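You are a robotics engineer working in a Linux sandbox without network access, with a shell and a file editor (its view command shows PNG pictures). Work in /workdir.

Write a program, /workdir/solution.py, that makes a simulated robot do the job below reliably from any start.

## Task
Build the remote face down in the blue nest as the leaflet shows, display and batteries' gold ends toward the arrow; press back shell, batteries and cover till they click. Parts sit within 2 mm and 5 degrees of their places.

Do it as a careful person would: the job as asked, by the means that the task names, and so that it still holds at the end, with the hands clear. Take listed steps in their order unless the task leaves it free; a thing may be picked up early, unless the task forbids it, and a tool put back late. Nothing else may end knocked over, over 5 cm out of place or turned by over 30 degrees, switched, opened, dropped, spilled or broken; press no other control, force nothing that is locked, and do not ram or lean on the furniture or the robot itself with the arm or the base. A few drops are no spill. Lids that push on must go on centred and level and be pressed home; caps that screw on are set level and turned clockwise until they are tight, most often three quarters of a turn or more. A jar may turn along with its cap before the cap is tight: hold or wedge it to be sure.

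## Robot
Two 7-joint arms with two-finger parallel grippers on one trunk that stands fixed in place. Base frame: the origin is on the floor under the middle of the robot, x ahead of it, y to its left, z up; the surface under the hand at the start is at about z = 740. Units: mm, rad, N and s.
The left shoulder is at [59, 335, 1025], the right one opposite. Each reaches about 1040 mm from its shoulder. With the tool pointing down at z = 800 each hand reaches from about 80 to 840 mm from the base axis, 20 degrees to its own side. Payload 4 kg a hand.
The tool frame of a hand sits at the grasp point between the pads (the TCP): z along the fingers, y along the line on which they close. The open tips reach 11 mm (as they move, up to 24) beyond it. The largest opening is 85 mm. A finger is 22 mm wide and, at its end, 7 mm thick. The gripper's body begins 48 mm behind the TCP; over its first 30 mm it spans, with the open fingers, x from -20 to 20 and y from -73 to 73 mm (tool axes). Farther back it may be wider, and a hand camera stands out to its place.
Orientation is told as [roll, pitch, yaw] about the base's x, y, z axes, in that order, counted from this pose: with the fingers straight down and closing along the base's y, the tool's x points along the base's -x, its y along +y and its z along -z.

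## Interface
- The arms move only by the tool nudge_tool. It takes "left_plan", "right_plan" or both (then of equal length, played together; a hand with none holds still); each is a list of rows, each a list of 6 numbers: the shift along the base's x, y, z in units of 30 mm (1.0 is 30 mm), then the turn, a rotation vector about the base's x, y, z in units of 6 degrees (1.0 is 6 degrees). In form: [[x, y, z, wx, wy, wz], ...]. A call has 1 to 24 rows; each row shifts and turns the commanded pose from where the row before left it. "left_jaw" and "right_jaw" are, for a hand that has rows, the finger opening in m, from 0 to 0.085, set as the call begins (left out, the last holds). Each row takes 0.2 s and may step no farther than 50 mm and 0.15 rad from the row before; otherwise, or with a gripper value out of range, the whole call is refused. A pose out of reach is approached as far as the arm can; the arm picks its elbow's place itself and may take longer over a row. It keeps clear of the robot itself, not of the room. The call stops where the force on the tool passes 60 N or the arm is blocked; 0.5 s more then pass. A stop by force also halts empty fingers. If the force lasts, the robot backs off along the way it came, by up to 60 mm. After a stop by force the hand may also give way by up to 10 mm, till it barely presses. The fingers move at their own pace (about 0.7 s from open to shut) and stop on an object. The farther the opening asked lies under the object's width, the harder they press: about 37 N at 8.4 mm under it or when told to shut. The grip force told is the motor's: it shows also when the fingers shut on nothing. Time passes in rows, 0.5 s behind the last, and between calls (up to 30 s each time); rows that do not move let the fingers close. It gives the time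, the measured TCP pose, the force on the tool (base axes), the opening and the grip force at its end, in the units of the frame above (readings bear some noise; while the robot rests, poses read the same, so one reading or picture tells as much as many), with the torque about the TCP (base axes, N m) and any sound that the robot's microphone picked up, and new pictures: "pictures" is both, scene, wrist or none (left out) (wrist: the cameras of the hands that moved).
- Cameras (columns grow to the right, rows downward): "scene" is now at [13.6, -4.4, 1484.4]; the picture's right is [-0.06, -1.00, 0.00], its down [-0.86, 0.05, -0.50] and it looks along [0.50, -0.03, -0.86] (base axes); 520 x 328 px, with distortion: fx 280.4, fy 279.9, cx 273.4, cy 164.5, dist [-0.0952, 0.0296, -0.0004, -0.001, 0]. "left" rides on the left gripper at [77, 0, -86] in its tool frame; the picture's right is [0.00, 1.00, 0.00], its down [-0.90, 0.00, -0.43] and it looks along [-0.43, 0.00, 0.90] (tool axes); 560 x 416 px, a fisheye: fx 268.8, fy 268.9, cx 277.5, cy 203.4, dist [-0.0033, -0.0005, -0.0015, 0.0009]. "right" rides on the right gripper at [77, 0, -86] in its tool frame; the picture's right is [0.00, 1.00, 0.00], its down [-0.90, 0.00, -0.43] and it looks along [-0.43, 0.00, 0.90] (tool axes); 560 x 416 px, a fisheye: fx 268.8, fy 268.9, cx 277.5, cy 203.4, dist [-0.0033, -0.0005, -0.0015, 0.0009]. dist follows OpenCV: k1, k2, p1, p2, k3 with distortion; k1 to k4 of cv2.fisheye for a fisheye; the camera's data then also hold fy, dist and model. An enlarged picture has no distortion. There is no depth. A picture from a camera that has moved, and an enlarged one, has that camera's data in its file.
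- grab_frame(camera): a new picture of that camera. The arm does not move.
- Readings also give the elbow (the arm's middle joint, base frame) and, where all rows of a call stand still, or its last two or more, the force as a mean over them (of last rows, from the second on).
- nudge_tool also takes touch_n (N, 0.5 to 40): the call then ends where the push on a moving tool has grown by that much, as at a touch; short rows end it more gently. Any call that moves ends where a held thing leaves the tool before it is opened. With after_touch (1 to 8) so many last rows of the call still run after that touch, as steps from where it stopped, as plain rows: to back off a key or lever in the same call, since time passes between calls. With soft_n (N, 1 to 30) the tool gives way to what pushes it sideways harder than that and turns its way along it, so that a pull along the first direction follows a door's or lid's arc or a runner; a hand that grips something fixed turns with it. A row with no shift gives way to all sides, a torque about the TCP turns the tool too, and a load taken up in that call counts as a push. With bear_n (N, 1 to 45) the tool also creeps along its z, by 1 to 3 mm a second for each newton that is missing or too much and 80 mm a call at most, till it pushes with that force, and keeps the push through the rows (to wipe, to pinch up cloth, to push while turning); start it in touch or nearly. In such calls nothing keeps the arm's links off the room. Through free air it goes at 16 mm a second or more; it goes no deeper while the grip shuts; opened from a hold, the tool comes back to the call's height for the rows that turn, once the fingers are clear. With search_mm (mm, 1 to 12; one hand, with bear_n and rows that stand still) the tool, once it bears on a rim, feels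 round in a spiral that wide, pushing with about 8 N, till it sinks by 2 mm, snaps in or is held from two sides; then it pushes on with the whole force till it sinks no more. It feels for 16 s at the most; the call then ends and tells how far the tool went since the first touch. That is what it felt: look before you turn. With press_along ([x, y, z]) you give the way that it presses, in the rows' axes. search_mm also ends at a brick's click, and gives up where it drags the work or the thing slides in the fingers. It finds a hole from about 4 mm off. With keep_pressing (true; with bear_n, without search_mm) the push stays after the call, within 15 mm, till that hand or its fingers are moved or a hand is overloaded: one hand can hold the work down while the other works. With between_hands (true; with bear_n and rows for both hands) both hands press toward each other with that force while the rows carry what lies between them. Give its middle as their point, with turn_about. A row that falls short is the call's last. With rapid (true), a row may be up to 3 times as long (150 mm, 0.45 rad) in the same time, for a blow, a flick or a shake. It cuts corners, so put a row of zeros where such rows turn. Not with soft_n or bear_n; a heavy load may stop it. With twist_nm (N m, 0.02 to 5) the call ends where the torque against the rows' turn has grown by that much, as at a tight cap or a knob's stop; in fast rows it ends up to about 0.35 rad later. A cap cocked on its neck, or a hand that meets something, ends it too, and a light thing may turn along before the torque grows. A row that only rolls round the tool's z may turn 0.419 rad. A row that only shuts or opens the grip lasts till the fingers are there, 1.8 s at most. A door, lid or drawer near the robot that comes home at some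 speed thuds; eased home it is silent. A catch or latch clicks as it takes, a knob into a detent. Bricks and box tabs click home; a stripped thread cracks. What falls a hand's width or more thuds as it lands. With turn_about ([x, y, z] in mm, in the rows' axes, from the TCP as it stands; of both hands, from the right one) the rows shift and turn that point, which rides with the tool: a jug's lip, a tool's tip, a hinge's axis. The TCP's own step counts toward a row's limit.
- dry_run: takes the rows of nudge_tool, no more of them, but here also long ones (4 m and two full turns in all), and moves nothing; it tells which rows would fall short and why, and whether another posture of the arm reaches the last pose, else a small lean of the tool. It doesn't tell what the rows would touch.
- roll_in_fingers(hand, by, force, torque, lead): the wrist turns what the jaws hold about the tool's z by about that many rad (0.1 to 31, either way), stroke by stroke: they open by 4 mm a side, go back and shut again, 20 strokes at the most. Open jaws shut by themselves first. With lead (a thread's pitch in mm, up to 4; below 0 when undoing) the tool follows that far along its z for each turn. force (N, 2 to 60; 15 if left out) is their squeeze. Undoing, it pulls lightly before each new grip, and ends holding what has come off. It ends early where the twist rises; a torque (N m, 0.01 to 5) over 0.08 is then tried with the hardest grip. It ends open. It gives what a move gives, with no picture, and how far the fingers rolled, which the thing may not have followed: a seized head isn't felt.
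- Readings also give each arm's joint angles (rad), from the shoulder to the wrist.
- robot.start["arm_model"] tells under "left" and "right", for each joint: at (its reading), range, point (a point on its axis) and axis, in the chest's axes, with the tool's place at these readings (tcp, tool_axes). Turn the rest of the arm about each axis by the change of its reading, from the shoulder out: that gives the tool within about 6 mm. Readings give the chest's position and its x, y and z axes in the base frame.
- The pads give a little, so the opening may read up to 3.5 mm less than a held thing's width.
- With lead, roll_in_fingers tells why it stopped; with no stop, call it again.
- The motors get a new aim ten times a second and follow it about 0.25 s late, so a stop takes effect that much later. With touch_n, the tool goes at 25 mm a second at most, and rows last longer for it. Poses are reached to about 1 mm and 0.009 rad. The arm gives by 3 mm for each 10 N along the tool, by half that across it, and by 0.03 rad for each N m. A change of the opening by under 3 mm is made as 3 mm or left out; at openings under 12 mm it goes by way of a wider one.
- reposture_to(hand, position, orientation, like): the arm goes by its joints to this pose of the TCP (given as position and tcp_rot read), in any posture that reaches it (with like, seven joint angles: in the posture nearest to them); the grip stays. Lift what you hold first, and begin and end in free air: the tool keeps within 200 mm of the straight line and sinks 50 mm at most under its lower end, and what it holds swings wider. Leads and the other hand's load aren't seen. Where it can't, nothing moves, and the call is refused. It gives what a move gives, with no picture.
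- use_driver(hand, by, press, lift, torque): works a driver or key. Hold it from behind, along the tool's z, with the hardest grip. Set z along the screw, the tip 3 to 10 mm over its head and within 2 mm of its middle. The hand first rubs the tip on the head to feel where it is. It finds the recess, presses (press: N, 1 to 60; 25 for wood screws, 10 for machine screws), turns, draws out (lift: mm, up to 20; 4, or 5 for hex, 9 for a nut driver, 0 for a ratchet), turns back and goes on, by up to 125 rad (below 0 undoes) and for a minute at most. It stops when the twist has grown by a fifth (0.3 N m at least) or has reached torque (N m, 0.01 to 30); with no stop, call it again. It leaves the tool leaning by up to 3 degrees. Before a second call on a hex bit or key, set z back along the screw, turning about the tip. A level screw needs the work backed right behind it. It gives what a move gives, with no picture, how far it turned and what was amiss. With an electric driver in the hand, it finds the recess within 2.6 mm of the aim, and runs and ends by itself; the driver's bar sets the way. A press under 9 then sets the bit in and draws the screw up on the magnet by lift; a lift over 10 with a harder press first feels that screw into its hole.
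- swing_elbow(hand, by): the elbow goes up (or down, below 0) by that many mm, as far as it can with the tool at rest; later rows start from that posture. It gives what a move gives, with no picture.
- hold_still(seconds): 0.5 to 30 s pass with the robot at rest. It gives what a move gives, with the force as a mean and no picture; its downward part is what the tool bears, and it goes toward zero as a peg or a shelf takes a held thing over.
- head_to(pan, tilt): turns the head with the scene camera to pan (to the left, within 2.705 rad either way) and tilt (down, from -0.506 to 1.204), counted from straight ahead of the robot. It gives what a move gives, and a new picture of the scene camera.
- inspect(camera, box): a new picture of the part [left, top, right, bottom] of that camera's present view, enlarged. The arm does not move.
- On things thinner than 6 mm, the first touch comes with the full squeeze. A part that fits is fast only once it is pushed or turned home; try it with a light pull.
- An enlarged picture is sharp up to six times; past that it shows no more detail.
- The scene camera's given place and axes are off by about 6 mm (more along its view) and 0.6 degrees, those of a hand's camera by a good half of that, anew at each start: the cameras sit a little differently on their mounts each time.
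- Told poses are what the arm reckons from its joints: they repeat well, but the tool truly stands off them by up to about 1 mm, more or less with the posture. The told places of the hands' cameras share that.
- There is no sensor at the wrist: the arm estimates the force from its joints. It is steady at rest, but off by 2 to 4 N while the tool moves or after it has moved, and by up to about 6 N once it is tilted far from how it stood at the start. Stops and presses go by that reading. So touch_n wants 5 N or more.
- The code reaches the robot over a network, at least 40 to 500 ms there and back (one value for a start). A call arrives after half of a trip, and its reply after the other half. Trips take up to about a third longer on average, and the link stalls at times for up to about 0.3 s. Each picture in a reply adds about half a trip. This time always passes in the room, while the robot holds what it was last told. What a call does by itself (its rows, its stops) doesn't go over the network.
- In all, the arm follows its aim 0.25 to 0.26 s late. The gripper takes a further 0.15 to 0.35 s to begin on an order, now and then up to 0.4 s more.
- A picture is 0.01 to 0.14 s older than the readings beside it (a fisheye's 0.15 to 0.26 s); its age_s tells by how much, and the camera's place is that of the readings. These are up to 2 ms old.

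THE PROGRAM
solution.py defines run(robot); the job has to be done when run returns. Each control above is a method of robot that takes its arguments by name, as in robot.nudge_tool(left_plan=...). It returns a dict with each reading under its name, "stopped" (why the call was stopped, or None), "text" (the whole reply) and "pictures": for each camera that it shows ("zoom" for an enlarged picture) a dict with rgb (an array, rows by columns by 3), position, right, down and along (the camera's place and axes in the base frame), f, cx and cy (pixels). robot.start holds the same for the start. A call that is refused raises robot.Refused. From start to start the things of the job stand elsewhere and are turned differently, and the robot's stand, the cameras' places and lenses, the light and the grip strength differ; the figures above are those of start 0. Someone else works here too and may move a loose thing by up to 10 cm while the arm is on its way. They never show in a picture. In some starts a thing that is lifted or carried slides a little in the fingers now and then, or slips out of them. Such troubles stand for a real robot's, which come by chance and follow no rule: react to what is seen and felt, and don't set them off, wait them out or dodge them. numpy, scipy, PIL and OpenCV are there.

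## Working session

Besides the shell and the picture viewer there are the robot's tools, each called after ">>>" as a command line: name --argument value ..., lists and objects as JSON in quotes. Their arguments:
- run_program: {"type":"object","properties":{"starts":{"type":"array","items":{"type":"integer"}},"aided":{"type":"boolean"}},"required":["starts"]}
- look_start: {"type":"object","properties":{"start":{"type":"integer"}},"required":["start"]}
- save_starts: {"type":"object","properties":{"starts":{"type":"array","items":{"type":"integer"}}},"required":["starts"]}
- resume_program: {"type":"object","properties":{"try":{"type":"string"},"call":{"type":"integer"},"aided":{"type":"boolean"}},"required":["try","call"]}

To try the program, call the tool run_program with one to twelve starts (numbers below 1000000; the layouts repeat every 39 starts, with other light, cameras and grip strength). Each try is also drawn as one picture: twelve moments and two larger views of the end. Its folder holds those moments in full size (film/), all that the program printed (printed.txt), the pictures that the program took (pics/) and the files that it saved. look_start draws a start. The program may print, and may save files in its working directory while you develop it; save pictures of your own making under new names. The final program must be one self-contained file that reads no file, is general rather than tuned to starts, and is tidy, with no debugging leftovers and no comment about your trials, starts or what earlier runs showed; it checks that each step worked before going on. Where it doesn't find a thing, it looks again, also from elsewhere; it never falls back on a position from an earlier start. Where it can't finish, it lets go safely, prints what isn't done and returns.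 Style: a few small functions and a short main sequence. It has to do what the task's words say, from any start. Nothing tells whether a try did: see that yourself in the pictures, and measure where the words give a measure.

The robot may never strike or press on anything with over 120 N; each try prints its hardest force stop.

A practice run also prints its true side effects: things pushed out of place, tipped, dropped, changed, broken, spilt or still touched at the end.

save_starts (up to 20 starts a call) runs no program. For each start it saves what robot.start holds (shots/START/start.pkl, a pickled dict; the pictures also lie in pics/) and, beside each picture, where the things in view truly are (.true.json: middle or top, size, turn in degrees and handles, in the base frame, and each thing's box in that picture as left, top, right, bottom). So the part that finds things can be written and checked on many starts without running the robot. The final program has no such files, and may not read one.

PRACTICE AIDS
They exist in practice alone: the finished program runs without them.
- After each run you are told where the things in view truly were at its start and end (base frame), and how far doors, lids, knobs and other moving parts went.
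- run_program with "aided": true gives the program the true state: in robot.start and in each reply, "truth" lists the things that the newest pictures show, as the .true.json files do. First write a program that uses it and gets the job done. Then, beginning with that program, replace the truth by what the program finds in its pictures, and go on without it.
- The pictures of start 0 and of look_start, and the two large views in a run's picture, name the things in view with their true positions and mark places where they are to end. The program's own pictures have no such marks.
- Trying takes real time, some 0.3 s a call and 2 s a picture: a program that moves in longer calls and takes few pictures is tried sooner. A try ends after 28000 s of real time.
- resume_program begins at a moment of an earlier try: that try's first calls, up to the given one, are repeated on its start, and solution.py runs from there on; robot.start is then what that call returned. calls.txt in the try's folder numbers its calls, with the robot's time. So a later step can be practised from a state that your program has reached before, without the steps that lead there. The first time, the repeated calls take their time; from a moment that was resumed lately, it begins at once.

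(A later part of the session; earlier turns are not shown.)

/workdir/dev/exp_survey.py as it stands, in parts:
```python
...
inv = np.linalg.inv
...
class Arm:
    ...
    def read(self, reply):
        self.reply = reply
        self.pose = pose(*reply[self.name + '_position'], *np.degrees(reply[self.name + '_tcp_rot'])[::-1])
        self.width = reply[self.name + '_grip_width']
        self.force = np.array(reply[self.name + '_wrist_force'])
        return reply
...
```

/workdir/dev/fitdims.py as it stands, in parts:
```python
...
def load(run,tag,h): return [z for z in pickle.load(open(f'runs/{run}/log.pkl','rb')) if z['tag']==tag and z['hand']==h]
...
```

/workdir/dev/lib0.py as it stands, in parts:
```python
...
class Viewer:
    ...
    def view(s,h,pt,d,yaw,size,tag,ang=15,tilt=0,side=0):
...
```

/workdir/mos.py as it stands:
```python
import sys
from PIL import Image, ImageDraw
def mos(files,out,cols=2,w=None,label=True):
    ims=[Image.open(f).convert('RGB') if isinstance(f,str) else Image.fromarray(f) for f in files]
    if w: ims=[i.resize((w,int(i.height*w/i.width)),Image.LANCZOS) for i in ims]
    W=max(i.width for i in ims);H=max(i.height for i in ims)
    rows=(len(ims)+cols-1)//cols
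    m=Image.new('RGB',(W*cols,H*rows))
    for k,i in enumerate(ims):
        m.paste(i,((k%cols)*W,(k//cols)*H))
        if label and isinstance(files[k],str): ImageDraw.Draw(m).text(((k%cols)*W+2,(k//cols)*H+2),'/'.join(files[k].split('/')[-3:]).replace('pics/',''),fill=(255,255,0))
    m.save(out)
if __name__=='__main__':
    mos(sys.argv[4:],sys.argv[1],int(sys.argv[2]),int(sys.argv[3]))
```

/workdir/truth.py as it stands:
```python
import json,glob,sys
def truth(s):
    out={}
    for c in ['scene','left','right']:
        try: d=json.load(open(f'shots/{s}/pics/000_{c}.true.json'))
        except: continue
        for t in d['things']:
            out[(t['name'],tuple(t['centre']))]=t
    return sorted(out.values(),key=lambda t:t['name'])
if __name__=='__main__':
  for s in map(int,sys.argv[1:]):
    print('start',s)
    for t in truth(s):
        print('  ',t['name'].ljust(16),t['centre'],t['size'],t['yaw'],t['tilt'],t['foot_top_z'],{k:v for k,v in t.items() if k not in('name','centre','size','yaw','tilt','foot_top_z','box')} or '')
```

```bash
cd /workdir && mkdir -p src
cat > src/1_shapes.py <<'E'
"""Builds the remote control in the blue nest, in the order of the leaflet.

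Lengths are in mm, angles in degrees, poses are 4 x 4 matrices in the base frame. A part's frame has x toward the
end that goes to the arrow, z up and its origin in the middle of its underside. A hand's frame sits at the TCP, with
z up along the gripper, y along the closing line and the camera toward -x.
"""
from dataclasses import dataclass, field
from itertools import product

import cv2
import numpy as np
from numpy.linalg import inv, norm
from scipy.spatial.transform import Rotation

TABLE = 740.0

# ---------------------------------------------------------------- poses


def pose(x=0.0, y=0.0, z=0.0, yaw=0.0, pitch=0.0, roll=0.0):
    T = np.eye(4)
    T[:3, :3] = Rotation.from_euler('xyz', [roll, pitch, yaw], degrees=True).as_matrix()
    T[:3, 3] = x, y, z
    return T


def six(T):
    """The arguments of pose() that give T."""
    return np.r_[T[:3, 3], Rotation.from_matrix(T[:3, :3]).as_euler('xyz', degrees=True)[::-1]]


def carried(T, points):
    return np.asarray(points, float) @ T[:3, :3].T + T[:3, 3]


def raised(T, by):
    return pose(z=by) @ T


def tilt(T):
    return np.degrees(np.arccos(np.clip(T[2, 2], -1, 1)))


def tip(opening):
    """How far the fingertips reach below the TCP."""
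    return 57.5 * np.cos(np.arcsin((opening - 11) / 115)) - 33.0


# ---------------------------------------------------------------- the parts, as seen from above
# An edge sample is x, y, lower z, upper z, the outward normal's x and y, and 1 if the inside is the lighter side,
# -1 if it is the darker one, 0 if that varies.


def line(a, b, low, high, shade, step=3.0):
    a, b = np.array(a, float), np.array(b, float)
    count = max(1, round(norm(b - a) / step))
    dx, dy = (b - a) / norm(b - a)
    return [(*(a + (b - a) * (i + 0.5) / count), low, high, dy, -dx, shade) for i in range(count)]


def rect(x0, x1, y0, y1, low, high, shade, corner=0.7, step=3.0):
    (x0, x1), (y0, y1) = sorted((x0, x1)), sorted((y0, y1))
    cx, cy = min(corner, (x1 - x0) / 4), min(corner, (y1 - y0) / 4)
    sides = (((x0 + cx, y0), (x1 - cx, y0)), ((x1, y0 + cy), (x1, y1 - cy)),
             ((x1 - cx, y1), (x0 + cx, y1)), ((x0, y1 - cy), (x0, y0 + cy)))
    return [s for a, b in sides if norm(np.subtract(a, b)) > 1.5 for s in line(a, b, low, high, shade, step)]


def disc(x, y, radius, low, high, shade, count=8):
    turns = np.arange(count) * 2 * np.pi / count
    return [(x + radius * c, y + radius * s, low, high, c, s, shade) for c, s in zip(np.cos(turns), np.sin(turns))]


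def hole(samples):
    return [(x, y, low, high, -nx, -ny, shade) for x, y, low, high, nx, ny, shade in samples]


def spots(xs, ys, z):
    return [(x, y, z) for x, y in product(xs, ys)]


def nest_edges():
    found = rect(-94.6, 94.6, -44.7, 44.7, -12, -2.7, 0, 3, 4)
    for a, b, c in (((87.3, -8.5), (94, 0), (87.3, 8.5)), ((11.8, -43.2), (41, -37), (11.8, -30.8))):
        found += line(a, b, -2, -2, 1, 2) + line(b, c, -2, -2, 1, 2) + line(c, a, -2, -2, 1, 2)
    return found


def front_edges():
    found = rect(-76.55, 76.55, -25.3, 25.3, 0, 4.6, 1, 6, 4)
    keys = [(26.83, 64.15, -15.2, 15.2), (5.03, 18.11, -6.54, 6.54)]
    for side in (1, -1):
        keys += [(5.03, 18.11, 10.87 * side, 19.46 * side), (-8.3, -1.5, 1.2 * side, 16.75 * side)]
    keys += [(x - 3.2, x + 3.2, y - 5.47, y + 5.47) for x in (-18.39, -29.19, -39.99) for y in (-12.76, 0, 12.76)]
    return found + [s for key in keys for s in hole(rect(*key, 0, 2, 1, 1, 4))]


def keypad_edges():
    rows = [(24.7, (-15.18, 0, 15.18)), (8.2, (-9, 9))] + [(x, (-12.78, 0, 12.78)) for x in (-5.3, -16.1, -26.9)]
    dots = [s for x, ys in rows for y in ys for s in disc(x, y, 1.93, 6, 6, -1)]
    return dots + rect(-33.3, 33.7, -21.25, 21.25, 4, 6, 0, 4)


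def board_edges():
    found = rect(-69.5, 65.45, -21.45, 21.45, 0, 1.2, 0, 1) + rect(23.54, 35.66, -6.06, 6.06, 1.2, 2.7, 0, 1, 2)
    found += disc(4.56, 0, 4, 1.2, 12.1, 0)
    for side in (1, -1):
        found += rect(-56.7, -49.6, 9 * side, 15 * side, 1.3, 1.3, 0, 0.7, 2)
        found += hole(disc(-62.4, 12.9 * side, 1.95, 0, 1.2, 0))
    return found


def back_edges():
    found = [(x, y, 0, 16.2 if x > -10 else 10.4, *rest) for x, y, _, _, *rest in
             rect(-76.5, 76.5, -25.3, 25.3, 0, 0, 1, 6, 4)]
    for side in (1, -1):
        found += hole(rect(-68.66, -23.28, 6.28 * side, 17.66 * side, 10.6, 10.6, 1, 3, 4))
    found += rect(-63.45, -62.15, -4.16, 4.16, 10.6, 10.6, -1, 0.5, 2)
    found += rect(-29.99, -28.69, -4.16, 4.16, 10.6, 10.6, -1, 0.5, 2)
    found += rect(-33.5, -25.18, -0.65, 0.65, 10.6, 10.6, -1, 0.5, 2)
    return found + rect(12.1, 48, -16, 16, 16.8, 16.8, 0, 1, 4)


def battery_edges():
    found = line((-20, -5.25), (20, -5.25), 0, 0, 0, 2) + line((20, 5.25), (-20, 5.25), 0, 0, 0, 2)
    for turn in np.radians(np.linspace(-45, 45, 7)):
        y, z = 5.25 * np.sin(turn), 5.25 * np.cos(turn)
        found += [(12.3, y, z, z, -1, 0, 1), (21.6, y, -z, z, 1, 0, 0), (-22.0, y, -z, z, -1, 0, 0)]
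    return found


@dataclass(eq=False)
class Shape:
    """size: half length, half width, height. colours: points on it by the colour that they have.
    twin: it looks and fits the same after half a turn. rolls: it is a cylinder about x, with its origin on the axis."""
    size: tuple
    edges: list
    colours: dict
    twin: bool = False
    rolls: bool = False

    def __post_init__(self):
        self.edges = np.array(self.edges, float)


NEST = Shape((94.6, 44.7, 4), nest_edges(),
             {'blue': spots(range(-80, 81, 20), (-30, 0, 30), -2), 'gold': [(90, 0, -2), (17, -37, -2), (24, -37, -2)]})
FRONT = Shape((76.55, 25.3, 4.6), front_edges(),
              {'white': spots((-70, -62, -54, 22, 70), (-17, 0, 17), 2) + spots((35, 55), (-20, 20), 2)})
DISPLAY = Shape((22, 19, 4.5), rect(-22, 22, -19, 19, 2, 4.5, 0, 2) + rect(-13, 20.1, -16, 16, 4.5, 4.5, 0, 1, 2)
                + rect(-20.1, -15, -15, 15, 4.5, 4.5, 1, 0.7, 2), {'orange': spots([-17.5], range(-12, 13, 4), 4.5)})
KEYPAD = Shape((33.5, 21.25, 6), keypad_edges(), {'grey': spots((-21.5, -10.7, 1.5, 16), (-16, -6, 6, 16), 6)})
WINDOW = Shape((2, 9, 11), rect(-2, 2, -9, 9, 0, 10.7, 0, 1, 1), {'red': spots([0], range(-6, 7, 3), 7)}, twin=True)
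FALLEN_WINDOW = Shape((5.5, 9, 4), rect(-5.5, 5.5, -9, 9, 0, 3.7, 0, 1, 1), {'red': spots((-3, 3), (-6, 0, 6), 3)},
                      twin=True)
BOARD = Shape((69.5, 21.45, 1.2), board_edges(), {'green': spots((-42, -28, -14, 16, 44, 58), (-16, 8, 16), 1.2)})
BACK = Shape((76.5, 25.3, 16.8), back_edges(),
             {'white': spots((-3, 6, 55, 68), (-16, 0, 16), 16.8) + spots((-72, -55, -40, -18), [0], 10.6)})
BATTERY = Shape((22.25, 5.25, 5.25), battery_edges(), {'gold': spots((15, 19), [0], 2), 'green': spots((-16, -4, 8), [0], 2)},
                rolls=True)
COVER = Shape((31.3, 25.05, 6.2), rect(-31.3, 31.3, -25.05, 25.05, 0, 5.6, 1, 6, 2),
              {'white': spots((-25, -8, 8, 25), (-19, 0, 19), 6.2)}, twin=True)
E
cat > src/2_vision.py <<'E'


# ---------------------------------------------------------------- seeing


def soft(value, low, high):
    return np.clip((value - low) / (high - low), 0, 1)


def sample(image, pixels):
    return cv2.remap(image, pixels.astype(np.float32), None, cv2.INTER_LINEAR, borderMode=cv2.BORDER_REPLICATE)


class View:
    """An enlarged picture, with the camera that took it and, for a hand's camera, the arm."""

    def __init__(self, picture, arm=None):
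        self.arm, self.rgb = arm, picture['rgb']
        self.focal, self.centre = picture['f'], np.array([picture['cx'], picture['cy']])
        self.told = camera_pose(picture)
        self.light = cv2.GaussianBlur(np.log(self.rgb.astype(np.float32) + 8), (0, 0), 1.0)
        if arm:
            self.hand, self.opening = self.told @ inv(arm.mount), arm.opening

    @property
    def camera(self):
        return self.told @ self.arm.camera_error if self.arm else self.told

    def pixels(self, points):
        seen = carried(inv(self.camera), points)
        return self.centre + self.focal * seen[..., :2] / np.maximum(seen[..., 2:], 1)

    def shows(self, points):
        """Which points lie in the picture and not behind the gripper."""
        pixels = self.pixels(points)
        clear = ((pixels > 4) & (pixels < np.array(self.rgb.shape[1::-1]) - 5)).all(-1)
        if self.arm:
            eye = carried(inv(self.hand), self.camera[:3, 3])
            ray = carried(inv(self.hand), points) - eye
            for x in (-12, 12):
                share = (x - eye[0]) / np.maximum(ray[..., 0], 1e-3)
                gap, z = self.opening / 2 - abs(eye[1] + share * ray[..., 1]), eye[2] + share * ray[..., 2]
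                clear &= (share > 1) | (z < -tip(self.opening) - 1) | (gap > np.where(z > 15, 8, 0.7)) & (z < 42)
        return clear

    def tints(self):
        """Red and blue against green, and lightness, all counted from the table's."""
        red, green, blue = np.moveaxis(self.light, 2, 0)
        tints = np.dstack([red - green, blue - green, (red + green + blue) / 3])
        table = tints[(abs(tints[..., 0] + 0.18) < 0.1) & (abs(tints[..., 1] + 0.1) < 0.07)]
        return tints - (np.median(table, 0) if len(table) > 3000 else [-0.18, -0.1, np.median(tints[..., 2])])


def camera_pose(picture):
    left, _, right = np.linalg.svd(np.column_stack([picture['right'], picture['down'], picture['along']]))
    T = pose(*picture['position'])
    T[:3, :3] = left @ right
    return T


def colour_share(tints, colour):
    """From 0 to 1, how surely the tints are of that colour."""
    red, blue, light = np.moveaxis(tints, -1, 0)
    tests = {
        'table': lambda: soft(np.hypot(red, blue), 0.11, 0.07),
        'white': lambda: soft(np.hypot(red - 0.15, blue - 0.1), 0.11, 0.06) * soft(light, -0.3, 0.1),
        'grey': lambda: soft(np.hypot(red - 0.09, blue - 0.16), 0.1, 0.05) * soft(light, -0.3, -0.05),
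        'blue': lambda: soft(blue - red, 0.25, 0.45) * soft(blue, 0.2, 0.3),
        'green': lambda: soft(red + blue, -0.05, -0.25) * soft(red, 0.1, 0),
        'gold': lambda: soft(red - blue, 0.4, 0.7) * soft(2 * red + 1.6 * blue, 0.1, -0.1),
        'orange': lambda: soft(red - blue, 0.3, 0.55) * soft(red, 0.3, 0.4) * soft(2 * red + 1.6 * blue, 0, 0.2),
        'red': lambda: soft(red, 0.3, 0.55) * soft(blue, -0.1, 0.05)}
    return tests[colour]().astype(np.float32)


def outline(shape, T, eye):
    """The edge samples as they stand out for an eye: points, tangents (both in the part's frame) and shades."""
    eye = carried(inv(T), eye)
    roll = pose(roll=np.degrees(np.arctan2(-eye[1], eye[2])) if shape.rolls else 0)[:3, :3]
    eye = eye @ roll
    x, y, low, high, nx, ny, shade = shape.edges.T
    z = np.where(nx * (eye[0] - x) + ny * (eye[1] - y) > 0, low, high)
    return np.c_[x, y, z] @ roll.T, np.c_[-ny, nx, 0 * nx] @ roll.T, shade


def match(view, shape, T, reach):
    """Seeks each edge sample within reach of where T puts it. Gives the samples in view, the pixels at which they
    were found, their normals per mm and how clear they were."""
    points, tangents, shade = outline(shape, T, view.camera[:3, 3])
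    shown = view.shows(carried(T, points))
    if shown.sum() < 3:
        return np.zeros((0, 3)), np.zeros((0, 2)), np.zeros((0, 2)), np.zeros(0)
    points, tangents, shade = points[shown], tangents[shown], shade[shown]
    pixels = view.pixels(carried(T, points))
    along = view.pixels(carried(T, points + tangents)) - pixels
    along /= norm(along, axis=1, keepdims=True)
    inward = np.c_[along[:, 1], -along[:, 0]]
    scale = view.focal / carried(inv(view.camera) @ T, points)[:, 2].clip(20)
    span = int(reach * np.median(scale)) + 3
    steps = np.arange(-span, span + 1)
    tracks = pixels[:, None] + inward[:, None] * steps[:, None]
    profile = sum(sample(view.light, tracks + aside * along[:, None]) for aside in (-1.5, 0, 1.5)) / 3
    slope = (profile[:, 2:] - profile[:, :-2]) / 2
    strength = np.where(shade[:, None] == 0, norm(slope, axis=2) / 1.5, slope.mean(2) * shade[:, None])
    before, here, after = strength[:, :-2], strength[:, 1:-1], strength[:, 2:]
    peaks = np.sqrt(here.clip(0, 0.15)) * (here >= before) * (here >= after)
    best = np.arange(len(points)), (peaks * np.exp(-(steps[2:-2] / span) ** 2)).argmax(1)
    before, here, after = before[best], here[best], after[best]
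    shift = steps[2:-2][best[1]] + np.clip((before - after) / np.minimum(before - 2 * here + after, -1e-6) / 2, -0.5, 0.5)
    return points, pixels + inward * shift[:, None], inward / scale[:, None], soft(peaks[best] ** 2, 0.008, 0.03)


def misses(view, T, matched):
    """By how many mm the samples miss the edges that were found."""
    points, pixels, normals, _ = matched
    return ((view.pixels(carried(T, points)) - pixels) * normals).sum(1)


def solve(errors, weights, start, doubt, slack):
    """Least squares that ignores errors far beyond slack, with a pull of the unknowns toward 0 within doubt."""
    x, doubt = np.array(start, float), np.array(doubt, float)
    now = errors(x)
    slopes = np.column_stack([(errors(x + step) - now) / 0.01 for step in np.eye(len(x)) * 0.01])
    for widen in (4, 2, 1, 1):
        trust = weights / (1 + (now / slack / widen) ** 2) / (slack + 0.25) ** 2
        step = -np.linalg.solve((slopes.T * trust) @ slopes + np.diag(doubt ** -2.0), (slopes.T * trust) @ now + x / doubt ** 2)
        x, now = x + step, now + slopes @ step
    return x


def fit(views, shape, guess, reaches=(3, 2, 1.2, 0.7, 0.5), doubt=(5, 5, 5, 5, 5, 5)):
    """The pose that lays the shape's edges on those in the views, and the share of them that then agree."""
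    x = np.zeros(6)
    for reach in reaches:
        matches = [match(view, shape, guess @ pose(*x), reach) for view in views]

        def errors(x):
            T = guess @ pose(*x)
            return np.concatenate([misses(view, T, matched) for view, matched in zip(views, matches)])
        weights = np.concatenate([matched[3] for matched in matches])
        x = solve(errors, weights, x, doubt, reach / 3)
    agree = weights * soft(abs(errors(x)), 0.7, 0.35)
    return guess @ pose(*x), agree.sum() / max(len(agree), len(shape.edges) / 2)


def colour_score(views, shape, T):
    """How well the colours at T are those of the shape."""
    scores = []
    for colour, points in shape.colours.items():
        points = carried(T, points)
        shares = [colour_share(sample(view.tints(), view.pixels(points)[None])[0], colour)[view.shows(points)] for view in views]
        scores.append(max(share.sum() / len(points) for share in shares))
    return np.mean(scores)


class Plan:
    """A view redrawn from straight above at 1 mm a pixel, with how strongly edges run in each of 16 directions."""
    HALF, LEVEL = 330, TABLE + 11

    def __init__(self, view, allowed):
        self.view = view
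        ray = view.camera[:3, :3] @ [*(np.array(view.rgb.shape[1::-1]) / 2 - view.centre) / view.focal, 1]
        self.corner = (view.camera[:3, 3] + ray * (self.LEVEL - view.camera[2, 3]) / ray[2])[:2] - self.HALF
        cells = np.moveaxis(np.mgrid[:2 * self.HALF, :2 * self.HALF], 0, 2)
        points = np.dstack([cells + self.corner, np.full(cells.shape[:2], self.LEVEL)])
        pixels, self.shown = view.pixels(points), view.shows(points)
        self.allowed = self.shown & allowed(points)
        self.tints = sample(view.tints(), pixels)
        light = sample(view.light, pixels)
        slope = np.stack([cv2.Sobel(light, -1, 0, 1), cv2.Sobel(light, -1, 1, 0)], -1) / 8
        steepest = np.take_along_axis(slope, norm(slope, axis=3).argmax(2)[..., None, None], 2)[:, :, 0]
        self.edges = np.stack([self.directions(slope.mean(2), False), self.directions(steepest, True)])

    def directions(self, slope, either_way):
        size = norm(slope, axis=2)
        clear, layers = soft(size, 0.015, 0.06) * self.shown, []
        for turn in np.arange(16) * np.pi / 8:
            facing = -(slope @ np.float32([np.cos(turn), np.sin(turn)])) / (size + 1e-6)
            layer = clear * soft(abs(facing) if either_way else facing, 0.8, 0.96)
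            layers.append(cv2.GaussianBlur(cv2.dilate(layer, np.ones((3, 3))), (0, 0), 1.0))
        return np.stack(layers)

    def search(self, shape, count=3):
        """The likeliest level poses of the shape, with their scores."""
        size = 2 * self.HALF
        shares = {colour: cv2.blur(colour_share(self.tints, colour) * self.allowed, (3, 3)) for colour in shape.colours}
        main, anchor = next(iter(shape.colours.items()))
        anchor = np.mean(anchor, 0)[:2]
        blot = max(3, int(np.ptp(shape.colours[main], axis=0).min(initial=99, where=[True, True, False])))
        cells = 2 * np.argwhere(cv2.blur(shares[main], (blot, blot))[::2, ::2] > 0.3)
        if not len(cells):
            return []
        cells = cells[::1 + len(cells) // 8000] @ [size, 1]
        edges = shape.edges[::1 + len(shape.edges) // 100]
        yaws = np.arange(0, 180 if shape.twin else 360, np.clip(250 / max(shape.size[:2]), 4, 10))
        scores = np.zeros((len(yaws), len(cells)))
        for score, yaw in zip(scores, yaws):
            turn = pose(yaw=yaw)[:2, :2]

            def taken(image, points, layers=0):
                offsets = np.round((points[:, :2] - anchor) @ turn.T).astype(int) @ [size, 1] + layers * size * size
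                return image.ravel().take(cells[:, None] + offsets, mode='clip').mean(1)
            facing = np.degrees(np.arctan2(edges[:, 5], edges[:, 4])) + yaw + 180 * (edges[:, 6] < 0)
            score += taken(self.edges, edges, np.round(facing / 22.5).astype(int) % 16 + 16 * (edges[:, 6] == 0))
            score += sum(taken(shares[c], np.array(p)) for c, p in shape.colours.items()) / len(shares) / 2
        found = []
        for _ in range(count):
            i, j = np.unravel_index(scores.argmax(), scores.shape)
            at = pose(*(self.corner + divmod(cells[j], size)), self.LEVEL - shape.edges[:, 3].mean(), yaws[i])
            found.append((scores[i, j], at @ pose(*-anchor)))
            near = np.hypot(cells // size - cells[j] // size, cells % size - cells[j] % size) < 12
            scores[np.ix_(abs((yaws - yaws[i] + 180) % 360 - 180) < 30, near)] = 0
        return found
E
cat > dev/off.py <<'E'
"""offline helpers: load the real source without the task, and logged pictures as Views"""
import sys, glob, pickle, time
sys.path.insert(0,'/workdir')
for f in ('1_shapes','2_vision'): exec(open(f'/workdir/src/{f}.py').read())
from truth import truth
from mos import mos
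np.set_printoptions(suppress=True,linewidth=200,precision=2)
MOUNT=pose(-77,0,86); MOUNT[:3,:3]=np.array([[0,1,0],[.9026,0,.4305],[.4305,0,-.9026]]).T
class FakeArm:
    def __init__(s): s.mount=MOUNT; s.camera_error=np.eye(4); s.opening=85
def views(path,arms=None,keep=lambda z:True):
    arms=arms or {'left':FakeArm(),'right':FakeArm()}; V=[]
    for z in pickle.load(open(path,'rb')):
        if not keep(z): continue
        a=arms.get(z.get('hand'))
        if a: a.opening=z.get('jaw',85)
        v=View(z,a); v.z=z; V.append(v)
    return V,arms
def true_nest(s):
    b1=max([t for t in truth(s%39) if t['name']=='small battery'],key=lambda t:t['centre'][1])
    return pose(b1['centre'][0]+48,b1['centre'][1]+215.7,752)
def draw(v,items,reach=None):
    im=np.clip(v.rgb*(235/np.percentile(v.rgb,99.5)),0,255).astype(np.uint8).copy()
    for shape,T in items:
        P=carried(T,outline(shape,T,v.camera[:3,3])[0])
        for u in v.pixels(P[v.shows(P)]): cv2.circle(im,(int(u[0]*16),int(u[1]*16)),12,(255,0,0),-1,cv2.LINE_AA,4)
    return im
SH={'front shell':FRONT,'back shell':BACK,'rubber keypad':KEYPAD,'display':DISPLAY,'circuit board':BOARD,'battery cover':COVER,'infrared window':WINDOW,'small battery':BATTERY}
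E
cat > /tmp/t1.py <<'E'
exec(open('/workdir/dev/off.py').read())
for f in sorted(glob.glob('runs/02[01]_start*/log.pkl'))[:int(sys.argv[1])]:
    s=int(f.split('start')[1].split('/')[0]); V,arms=views(f); N=true_nest(s)
    t0=time.time()
    ok=lambda p:(p[...,0]>N[0,3]-390)&(abs(p[...,1]-N[1,3])<600)&((p[...,0]<N[0,3]+150)|(abs(p[...,1]-N[1,3])>250))
    PL=[Plan(v,ok) for v in V[1:]]; t1=time.time()
    TT={(t['name'],tuple(t['centre'])):t for v in V for t in v.z['truth']}
    print(s,'plans',round(t1-t0,1))
    for name,sh in [('nest',NEST)]+list(SH.items()):
        t1=time.time()
        C=sorted([(sc,i,T) for i,p in enumerate(PL) for sc,T in p.search(sh)],key=lambda c:-c[0])
        tt=[t for t in TT.values() if t['name']==name] or [dict(centre=N[:3,3],yaw=-90,tilt=0)]
        def good(T): return any(norm(T[:2,3]-t['centre'][:2])<14 and abs((six(T)[3]-t['yaw']-90+(90 if sh.twin else 180))%(180 if sh.twin else 360)-(90 if sh.twin else 180))<15 for t in tt)
        print('   ',name.ljust(16),f'{time.time()-t1:.1f}s tilt',tt[0]['tilt'],' '.join(f"{sc:.2f}{'+' if good(T) else '-'}" for sc,i,T in C[:9]))
E
python /tmp/t1.py 4
```

```text
44 plans 2.2
    nest             0.6s tilt 0 1.32+ 1.29+ 1.26+ 1.16+ 0.98+ 0.96- 0.95- 0.89+ 0.89-
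    front shell      0.6s tilt 0 1.46+ 1.45+ 1.07- 1.07- 1.04- 1.02- 1.01- 1.00- 1.00-
    back shell       0.8s tilt 0 1.36+ 1.32+ 1.24+ 1.09- 1.07- 1.05- 1.03- 1.03+ 1.02+
    rubber keypad    0.2s tilt 0 1.40+ 1.37+ 1.37+ 1.36+ 1.06+ 1.01- 1.01- 1.00- 1.00+
    display          0.0s tilt 0 1.47+ 1.46+ 1.42+ 1.09+ 1.08- 1.03- 1.01- 0.98- 0.86-
    circuit board    0.2s tilt 8 1.46+ 1.42+ 1.32+ 1.21- 1.17- 1.16+ 1.13- 1.09- 1.08-
    battery cover    0.2s tilt 8 1.48+ 1.48- 1.48- 1.46+ 1.45+ 1.37- 1.36- 1.36- 1.32-
    infrared window  0.0s tilt 0 1.46+ 1.45+ 1.45+ 1.44+ 1.44+ 1.43+ 1.25- 1.12- 1.07-
    small battery    0.1s tilt 10 1.44+ 1.43+ 1.42- 1.42- 1.38+ 1.38+ 1.36+ 1.36+ 1.14-
76 plans 2.2
    nest             0.7s tilt 0 1.07+ 0.93+ 0.91- 0.89+ 0.83- 0.83- 0.81+ 0.78- 0.78-
    front shell      0.7s tilt 0 1.49+ 1.47+ 1.36+ 1.06- 1.02- 1.01- 1.01- 1.00- 0.98-
    back shell       0.8s tilt 0 1.31+ 1.24+ 1.20+ 1.19+ 1.10- 1.06- 1.03- 1.02- 1.01-
    rubber keypad    0.1s tilt 0 1.45+ 1.44+ 1.42+ 1.02- 1.02- 1.01- 0.98- 0.96+ 0.93-
    display          0.0s tilt 0 1.43+ 1.42+ 1.42+ 1.38+ 0.93- 0.91- 0.89- 0.89- 0.84-
    circuit board    0.2s tilt 0 1.41+ 1.39+ 1.20- 1.17- 1.10- 1.06+ 0.78+ 0.64- 0.64-
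    battery cover    0.2s tilt 13 1.43+ 1.40- 1.40+ 1.40+ 1.38- 1.36- 1.35- 1.33- 1.32-
    infrared window  0.0s tilt 0 1.46+ 1.45+ 1.43+ 1.42+ 1.41+ 1.40+ 1.36- 0.91- 0.74-
    small battery    0.1s tilt 10 1.42- 1.42+ 1.39+ 1.38+ 1.34+ 1.33+ 1.32+ 1.31+ 1.06-
39 plans 2.2
    nest             0.8s tilt 0 1.46+ 1.45+ 1.45+ 1.42+ 1.01- 1.01- 0.96- 0.96- 0.91+
    front shell      0.7s tilt 0 1.33+ 1.31+ 1.30+ 1.28+ 1.04- 1.01- 1.00- 0.99- 0.97-
    back shell       0.9s tilt 0 1.29+ 1.27+ 1.25+ 1.08+ 1.08- 1.06+ 1.05- 1.03- 1.03-
    rubber keypad    0.1s tilt 0 1.42+ 1.39+ 1.19+ 1.01- 1.01- 0.95- 0.94- 0.93- 0.91-
    display          0.0s tilt 1 1.42+ 1.40+ 1.35+ 1.32+ 1.00- 0.97- 0.96- 0.94+ 0.94-
    circuit board    0.2s tilt 3 1.45+ 1.43+ 1.22- 1.21- 1.10- 1.10- 0.91+ 0.89- 0.84-
    battery cover    0.2s tilt 0 1.49+ 1.49- 1.48- 1.48- 1.48+ 1.45- 1.41- 1.34- 1.33-
    infrared window  0.0s tilt 0 1.46+ 1.45+ 1.44+ 1.44+ 1.42+ 1.41+ 1.39- 0.86- 0.77-
    small battery    0.1s tilt 10 1.44+ 1.43+ 1.41+ 1.40+ 1.40+ 1.39+ 1.39+ 1.34+ 1.09-
40 plans 2.0
    nest             0.8s tilt 0 1.37+ 1.37+ 1.35+ 1.30+ 0.98- 0.94- 0.92- 0.90- 0.84+
    front shell      1.3s tilt 0 1.47+ 1.47+ 1.45+ 1.42+ 1.01- 1.00- 1.00- 1.00- 0.99-
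    back shell       1.2s tilt 0 1.28+ 1.22+ 1.15+ 1.08- 1.08- 1.07- 1.07- 1.06+ 1.04-
    rubber keypad    0.2s tilt 3 1.44+ 1.40+ 1.39+ 1.36+ 1.02- 1.01- 1.01- 0.96- 0.96+
    display          0.0s tilt 0 1.47+ 1.46+ 1.46+ 1.19+ 0.99- 0.95- 0.95- 0.91- 0.90-
    circuit board    0.2s tilt 0 1.40+ 1.36+ 1.16- 1.16- 1.11+ 1.08+ 1.06- 0.98+ 0.90-
    battery cover    0.3s tilt 4 1.49+ 1.49- 1.49+ 1.48+ 1.47- 1.47- 1.46- 1.46- 1.46-
    infrared window  0.0s tilt 0 1.48+ 1.46+ 1.45- 1.44+ 1.43- 1.40+ 0.97- 0.91- 0.90-
    small battery    0.1s tilt 10 1.43+ 1.41+ 1.41+ 1.41+ 1.40+ 1.39+ 1.38+ 1.35+ 1.27+
```

```bash
cd /workdir && ls -la . src dev runs
```

```text
.:
total 60
drwxr-xr-x  8 agent agent 4096 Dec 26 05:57 .
drwxr-xr-x 22 root  root  4096 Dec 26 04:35 ..
drwxr-xr-x  2 agent agent 4096 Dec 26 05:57 dev
-rw-r--r--  1 agent agent  758 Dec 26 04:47 mos.py
drwxr-xr-x  2 agent agent 4096 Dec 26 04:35 pics
drwxr-xr-x 35 agent agent 4096 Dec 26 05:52 runs
drwxr-xr-x 41 agent agent 4096 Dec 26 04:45 shots
-rw-r--r--  1 agent agent  674 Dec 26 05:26 show.py
-rw-r--r--  1 agent agent 6502 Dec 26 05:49 solution.py
drwxr-xr-x  2 agent agent 4096 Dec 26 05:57 src
drwxr-xr-x  3 agent agent 4096 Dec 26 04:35 start0
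-rw-r--r--  1 agent agent  614 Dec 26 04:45 truth.py

dev:
total 56
drwxr-xr-x 2 agent agent 4096 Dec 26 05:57 .
drwxr-xr-x 8 agent agent 4096 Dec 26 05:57 ..
-rw-r--r-- 1 agent agent 4635 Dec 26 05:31 arm0.py
-rw-r--r-- 1 agent agent  553 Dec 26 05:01 cal.pkl
-rw-r--r-- 1 agent agent 3078 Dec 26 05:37 exp_full.py
-rw-r--r-- 1 agent agent 6502 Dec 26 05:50 exp_survey.py
-rw-r--r-- 1 agent agent 4734 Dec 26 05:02 fitdims.py
-rw-r--r-- 1 agent agent 7426 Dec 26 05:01 geo.py
-rw-r--r-- 1 agent agent 3212 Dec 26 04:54 lib0.py
-rw-r--r-- 1 agent agent 1504 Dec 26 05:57 off.py

runs:
total 140
drwxr-xr-x 35 agent agent 4096 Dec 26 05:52 .
drwxr-xr-x  8 agent agent 4096 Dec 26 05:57 ..
drwxr-xr-x  3 agent agent 4096 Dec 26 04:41 002_start1
drwxr-xr-x  4 agent agent 4096 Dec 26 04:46 004_start0
drwxr-xr-x  4 agent agent 4096 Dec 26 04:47 005_start0
drwxr-xr-x  4 agent agent 4096 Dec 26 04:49 006_start2
drwxr-xr-x  4 agent agent 4096 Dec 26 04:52 007_start0
drwxr-xr-x  4 agent agent 4096 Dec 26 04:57 008_start14
drwxr-xr-x  4 agent agent 4096 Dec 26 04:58 008_start15
drwxr-xr-x  4 agent agent 4096 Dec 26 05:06 009_start0
drwxr-xr-x  4 agent agent 4096 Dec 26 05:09 010_start0
drwxr-xr-x  4 agent agent 4096 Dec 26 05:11 011_start0
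drwxr-xr-x  4 agent agent 4096 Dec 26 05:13 012_start3
drwxr-xr-x  4 agent agent 4096 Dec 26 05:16 013_start3
drwxr-xr-x  4 agent agent 4096 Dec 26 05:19 014_start3
drwxr-xr-x  4 agent agent 4096 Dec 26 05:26 015_start2
drwxr-xr-x  4 agent agent 4096 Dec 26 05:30 016_start2
drwxr-xr-x  4 agent agent 4096 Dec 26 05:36 017_start2
drwxr-xr-x  4 agent agent 4096 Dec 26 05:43 018_start2
drwxr-xr-x  4 agent agent 4096 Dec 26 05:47 019_start14
drwxr-xr-x  4 agent agent 4096 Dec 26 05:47 019_start22
drwxr-xr-x  4 agent agent 4096 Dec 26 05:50 020_start44
drwxr-xr-x  4 agent agent 4096 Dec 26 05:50 020_start76
drwxr-xr-x  4 agent agent 4096 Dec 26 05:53 021_start39
drwxr-xr-x  4 agent agent 4096 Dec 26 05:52 021_start40
drwxr-xr-x  4 agent agent 4096 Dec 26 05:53 021_start41
drwxr-xr-x  4 agent agent 4096 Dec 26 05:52 021_start42
drwxr-xr-x  4 agent agent 4096 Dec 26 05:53 021_start43
drwxr-xr-x  4 agent agent 4096 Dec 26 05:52 021_start45
drwxr-xr-x  4 agent agent 4096 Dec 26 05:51 021_start46
drwxr-xr-x  4 agent agent 4096 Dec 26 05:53 021_start47
drwxr-xr-x  4 agent agent 4096 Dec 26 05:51 021_start48
drwxr-xr-x  4 agent agent 4096 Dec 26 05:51 021_start49
drwxr-xr-x  4 agent agent 4096 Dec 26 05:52 021_start50
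drwxr-xr-x  4 agent agent 4096 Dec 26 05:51 021_start51

src:
total 28
drwxr-xr-x 2 agent agent  4096 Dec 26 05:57 .
drwxr-xr-x 8 agent agent  4096 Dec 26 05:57 ..
-rw-r--r-- 1 agent agent  7046 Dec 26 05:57 1_shapes.py
-rw-r--r-- 1 agent agent 11284 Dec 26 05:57 2_vision.py
```

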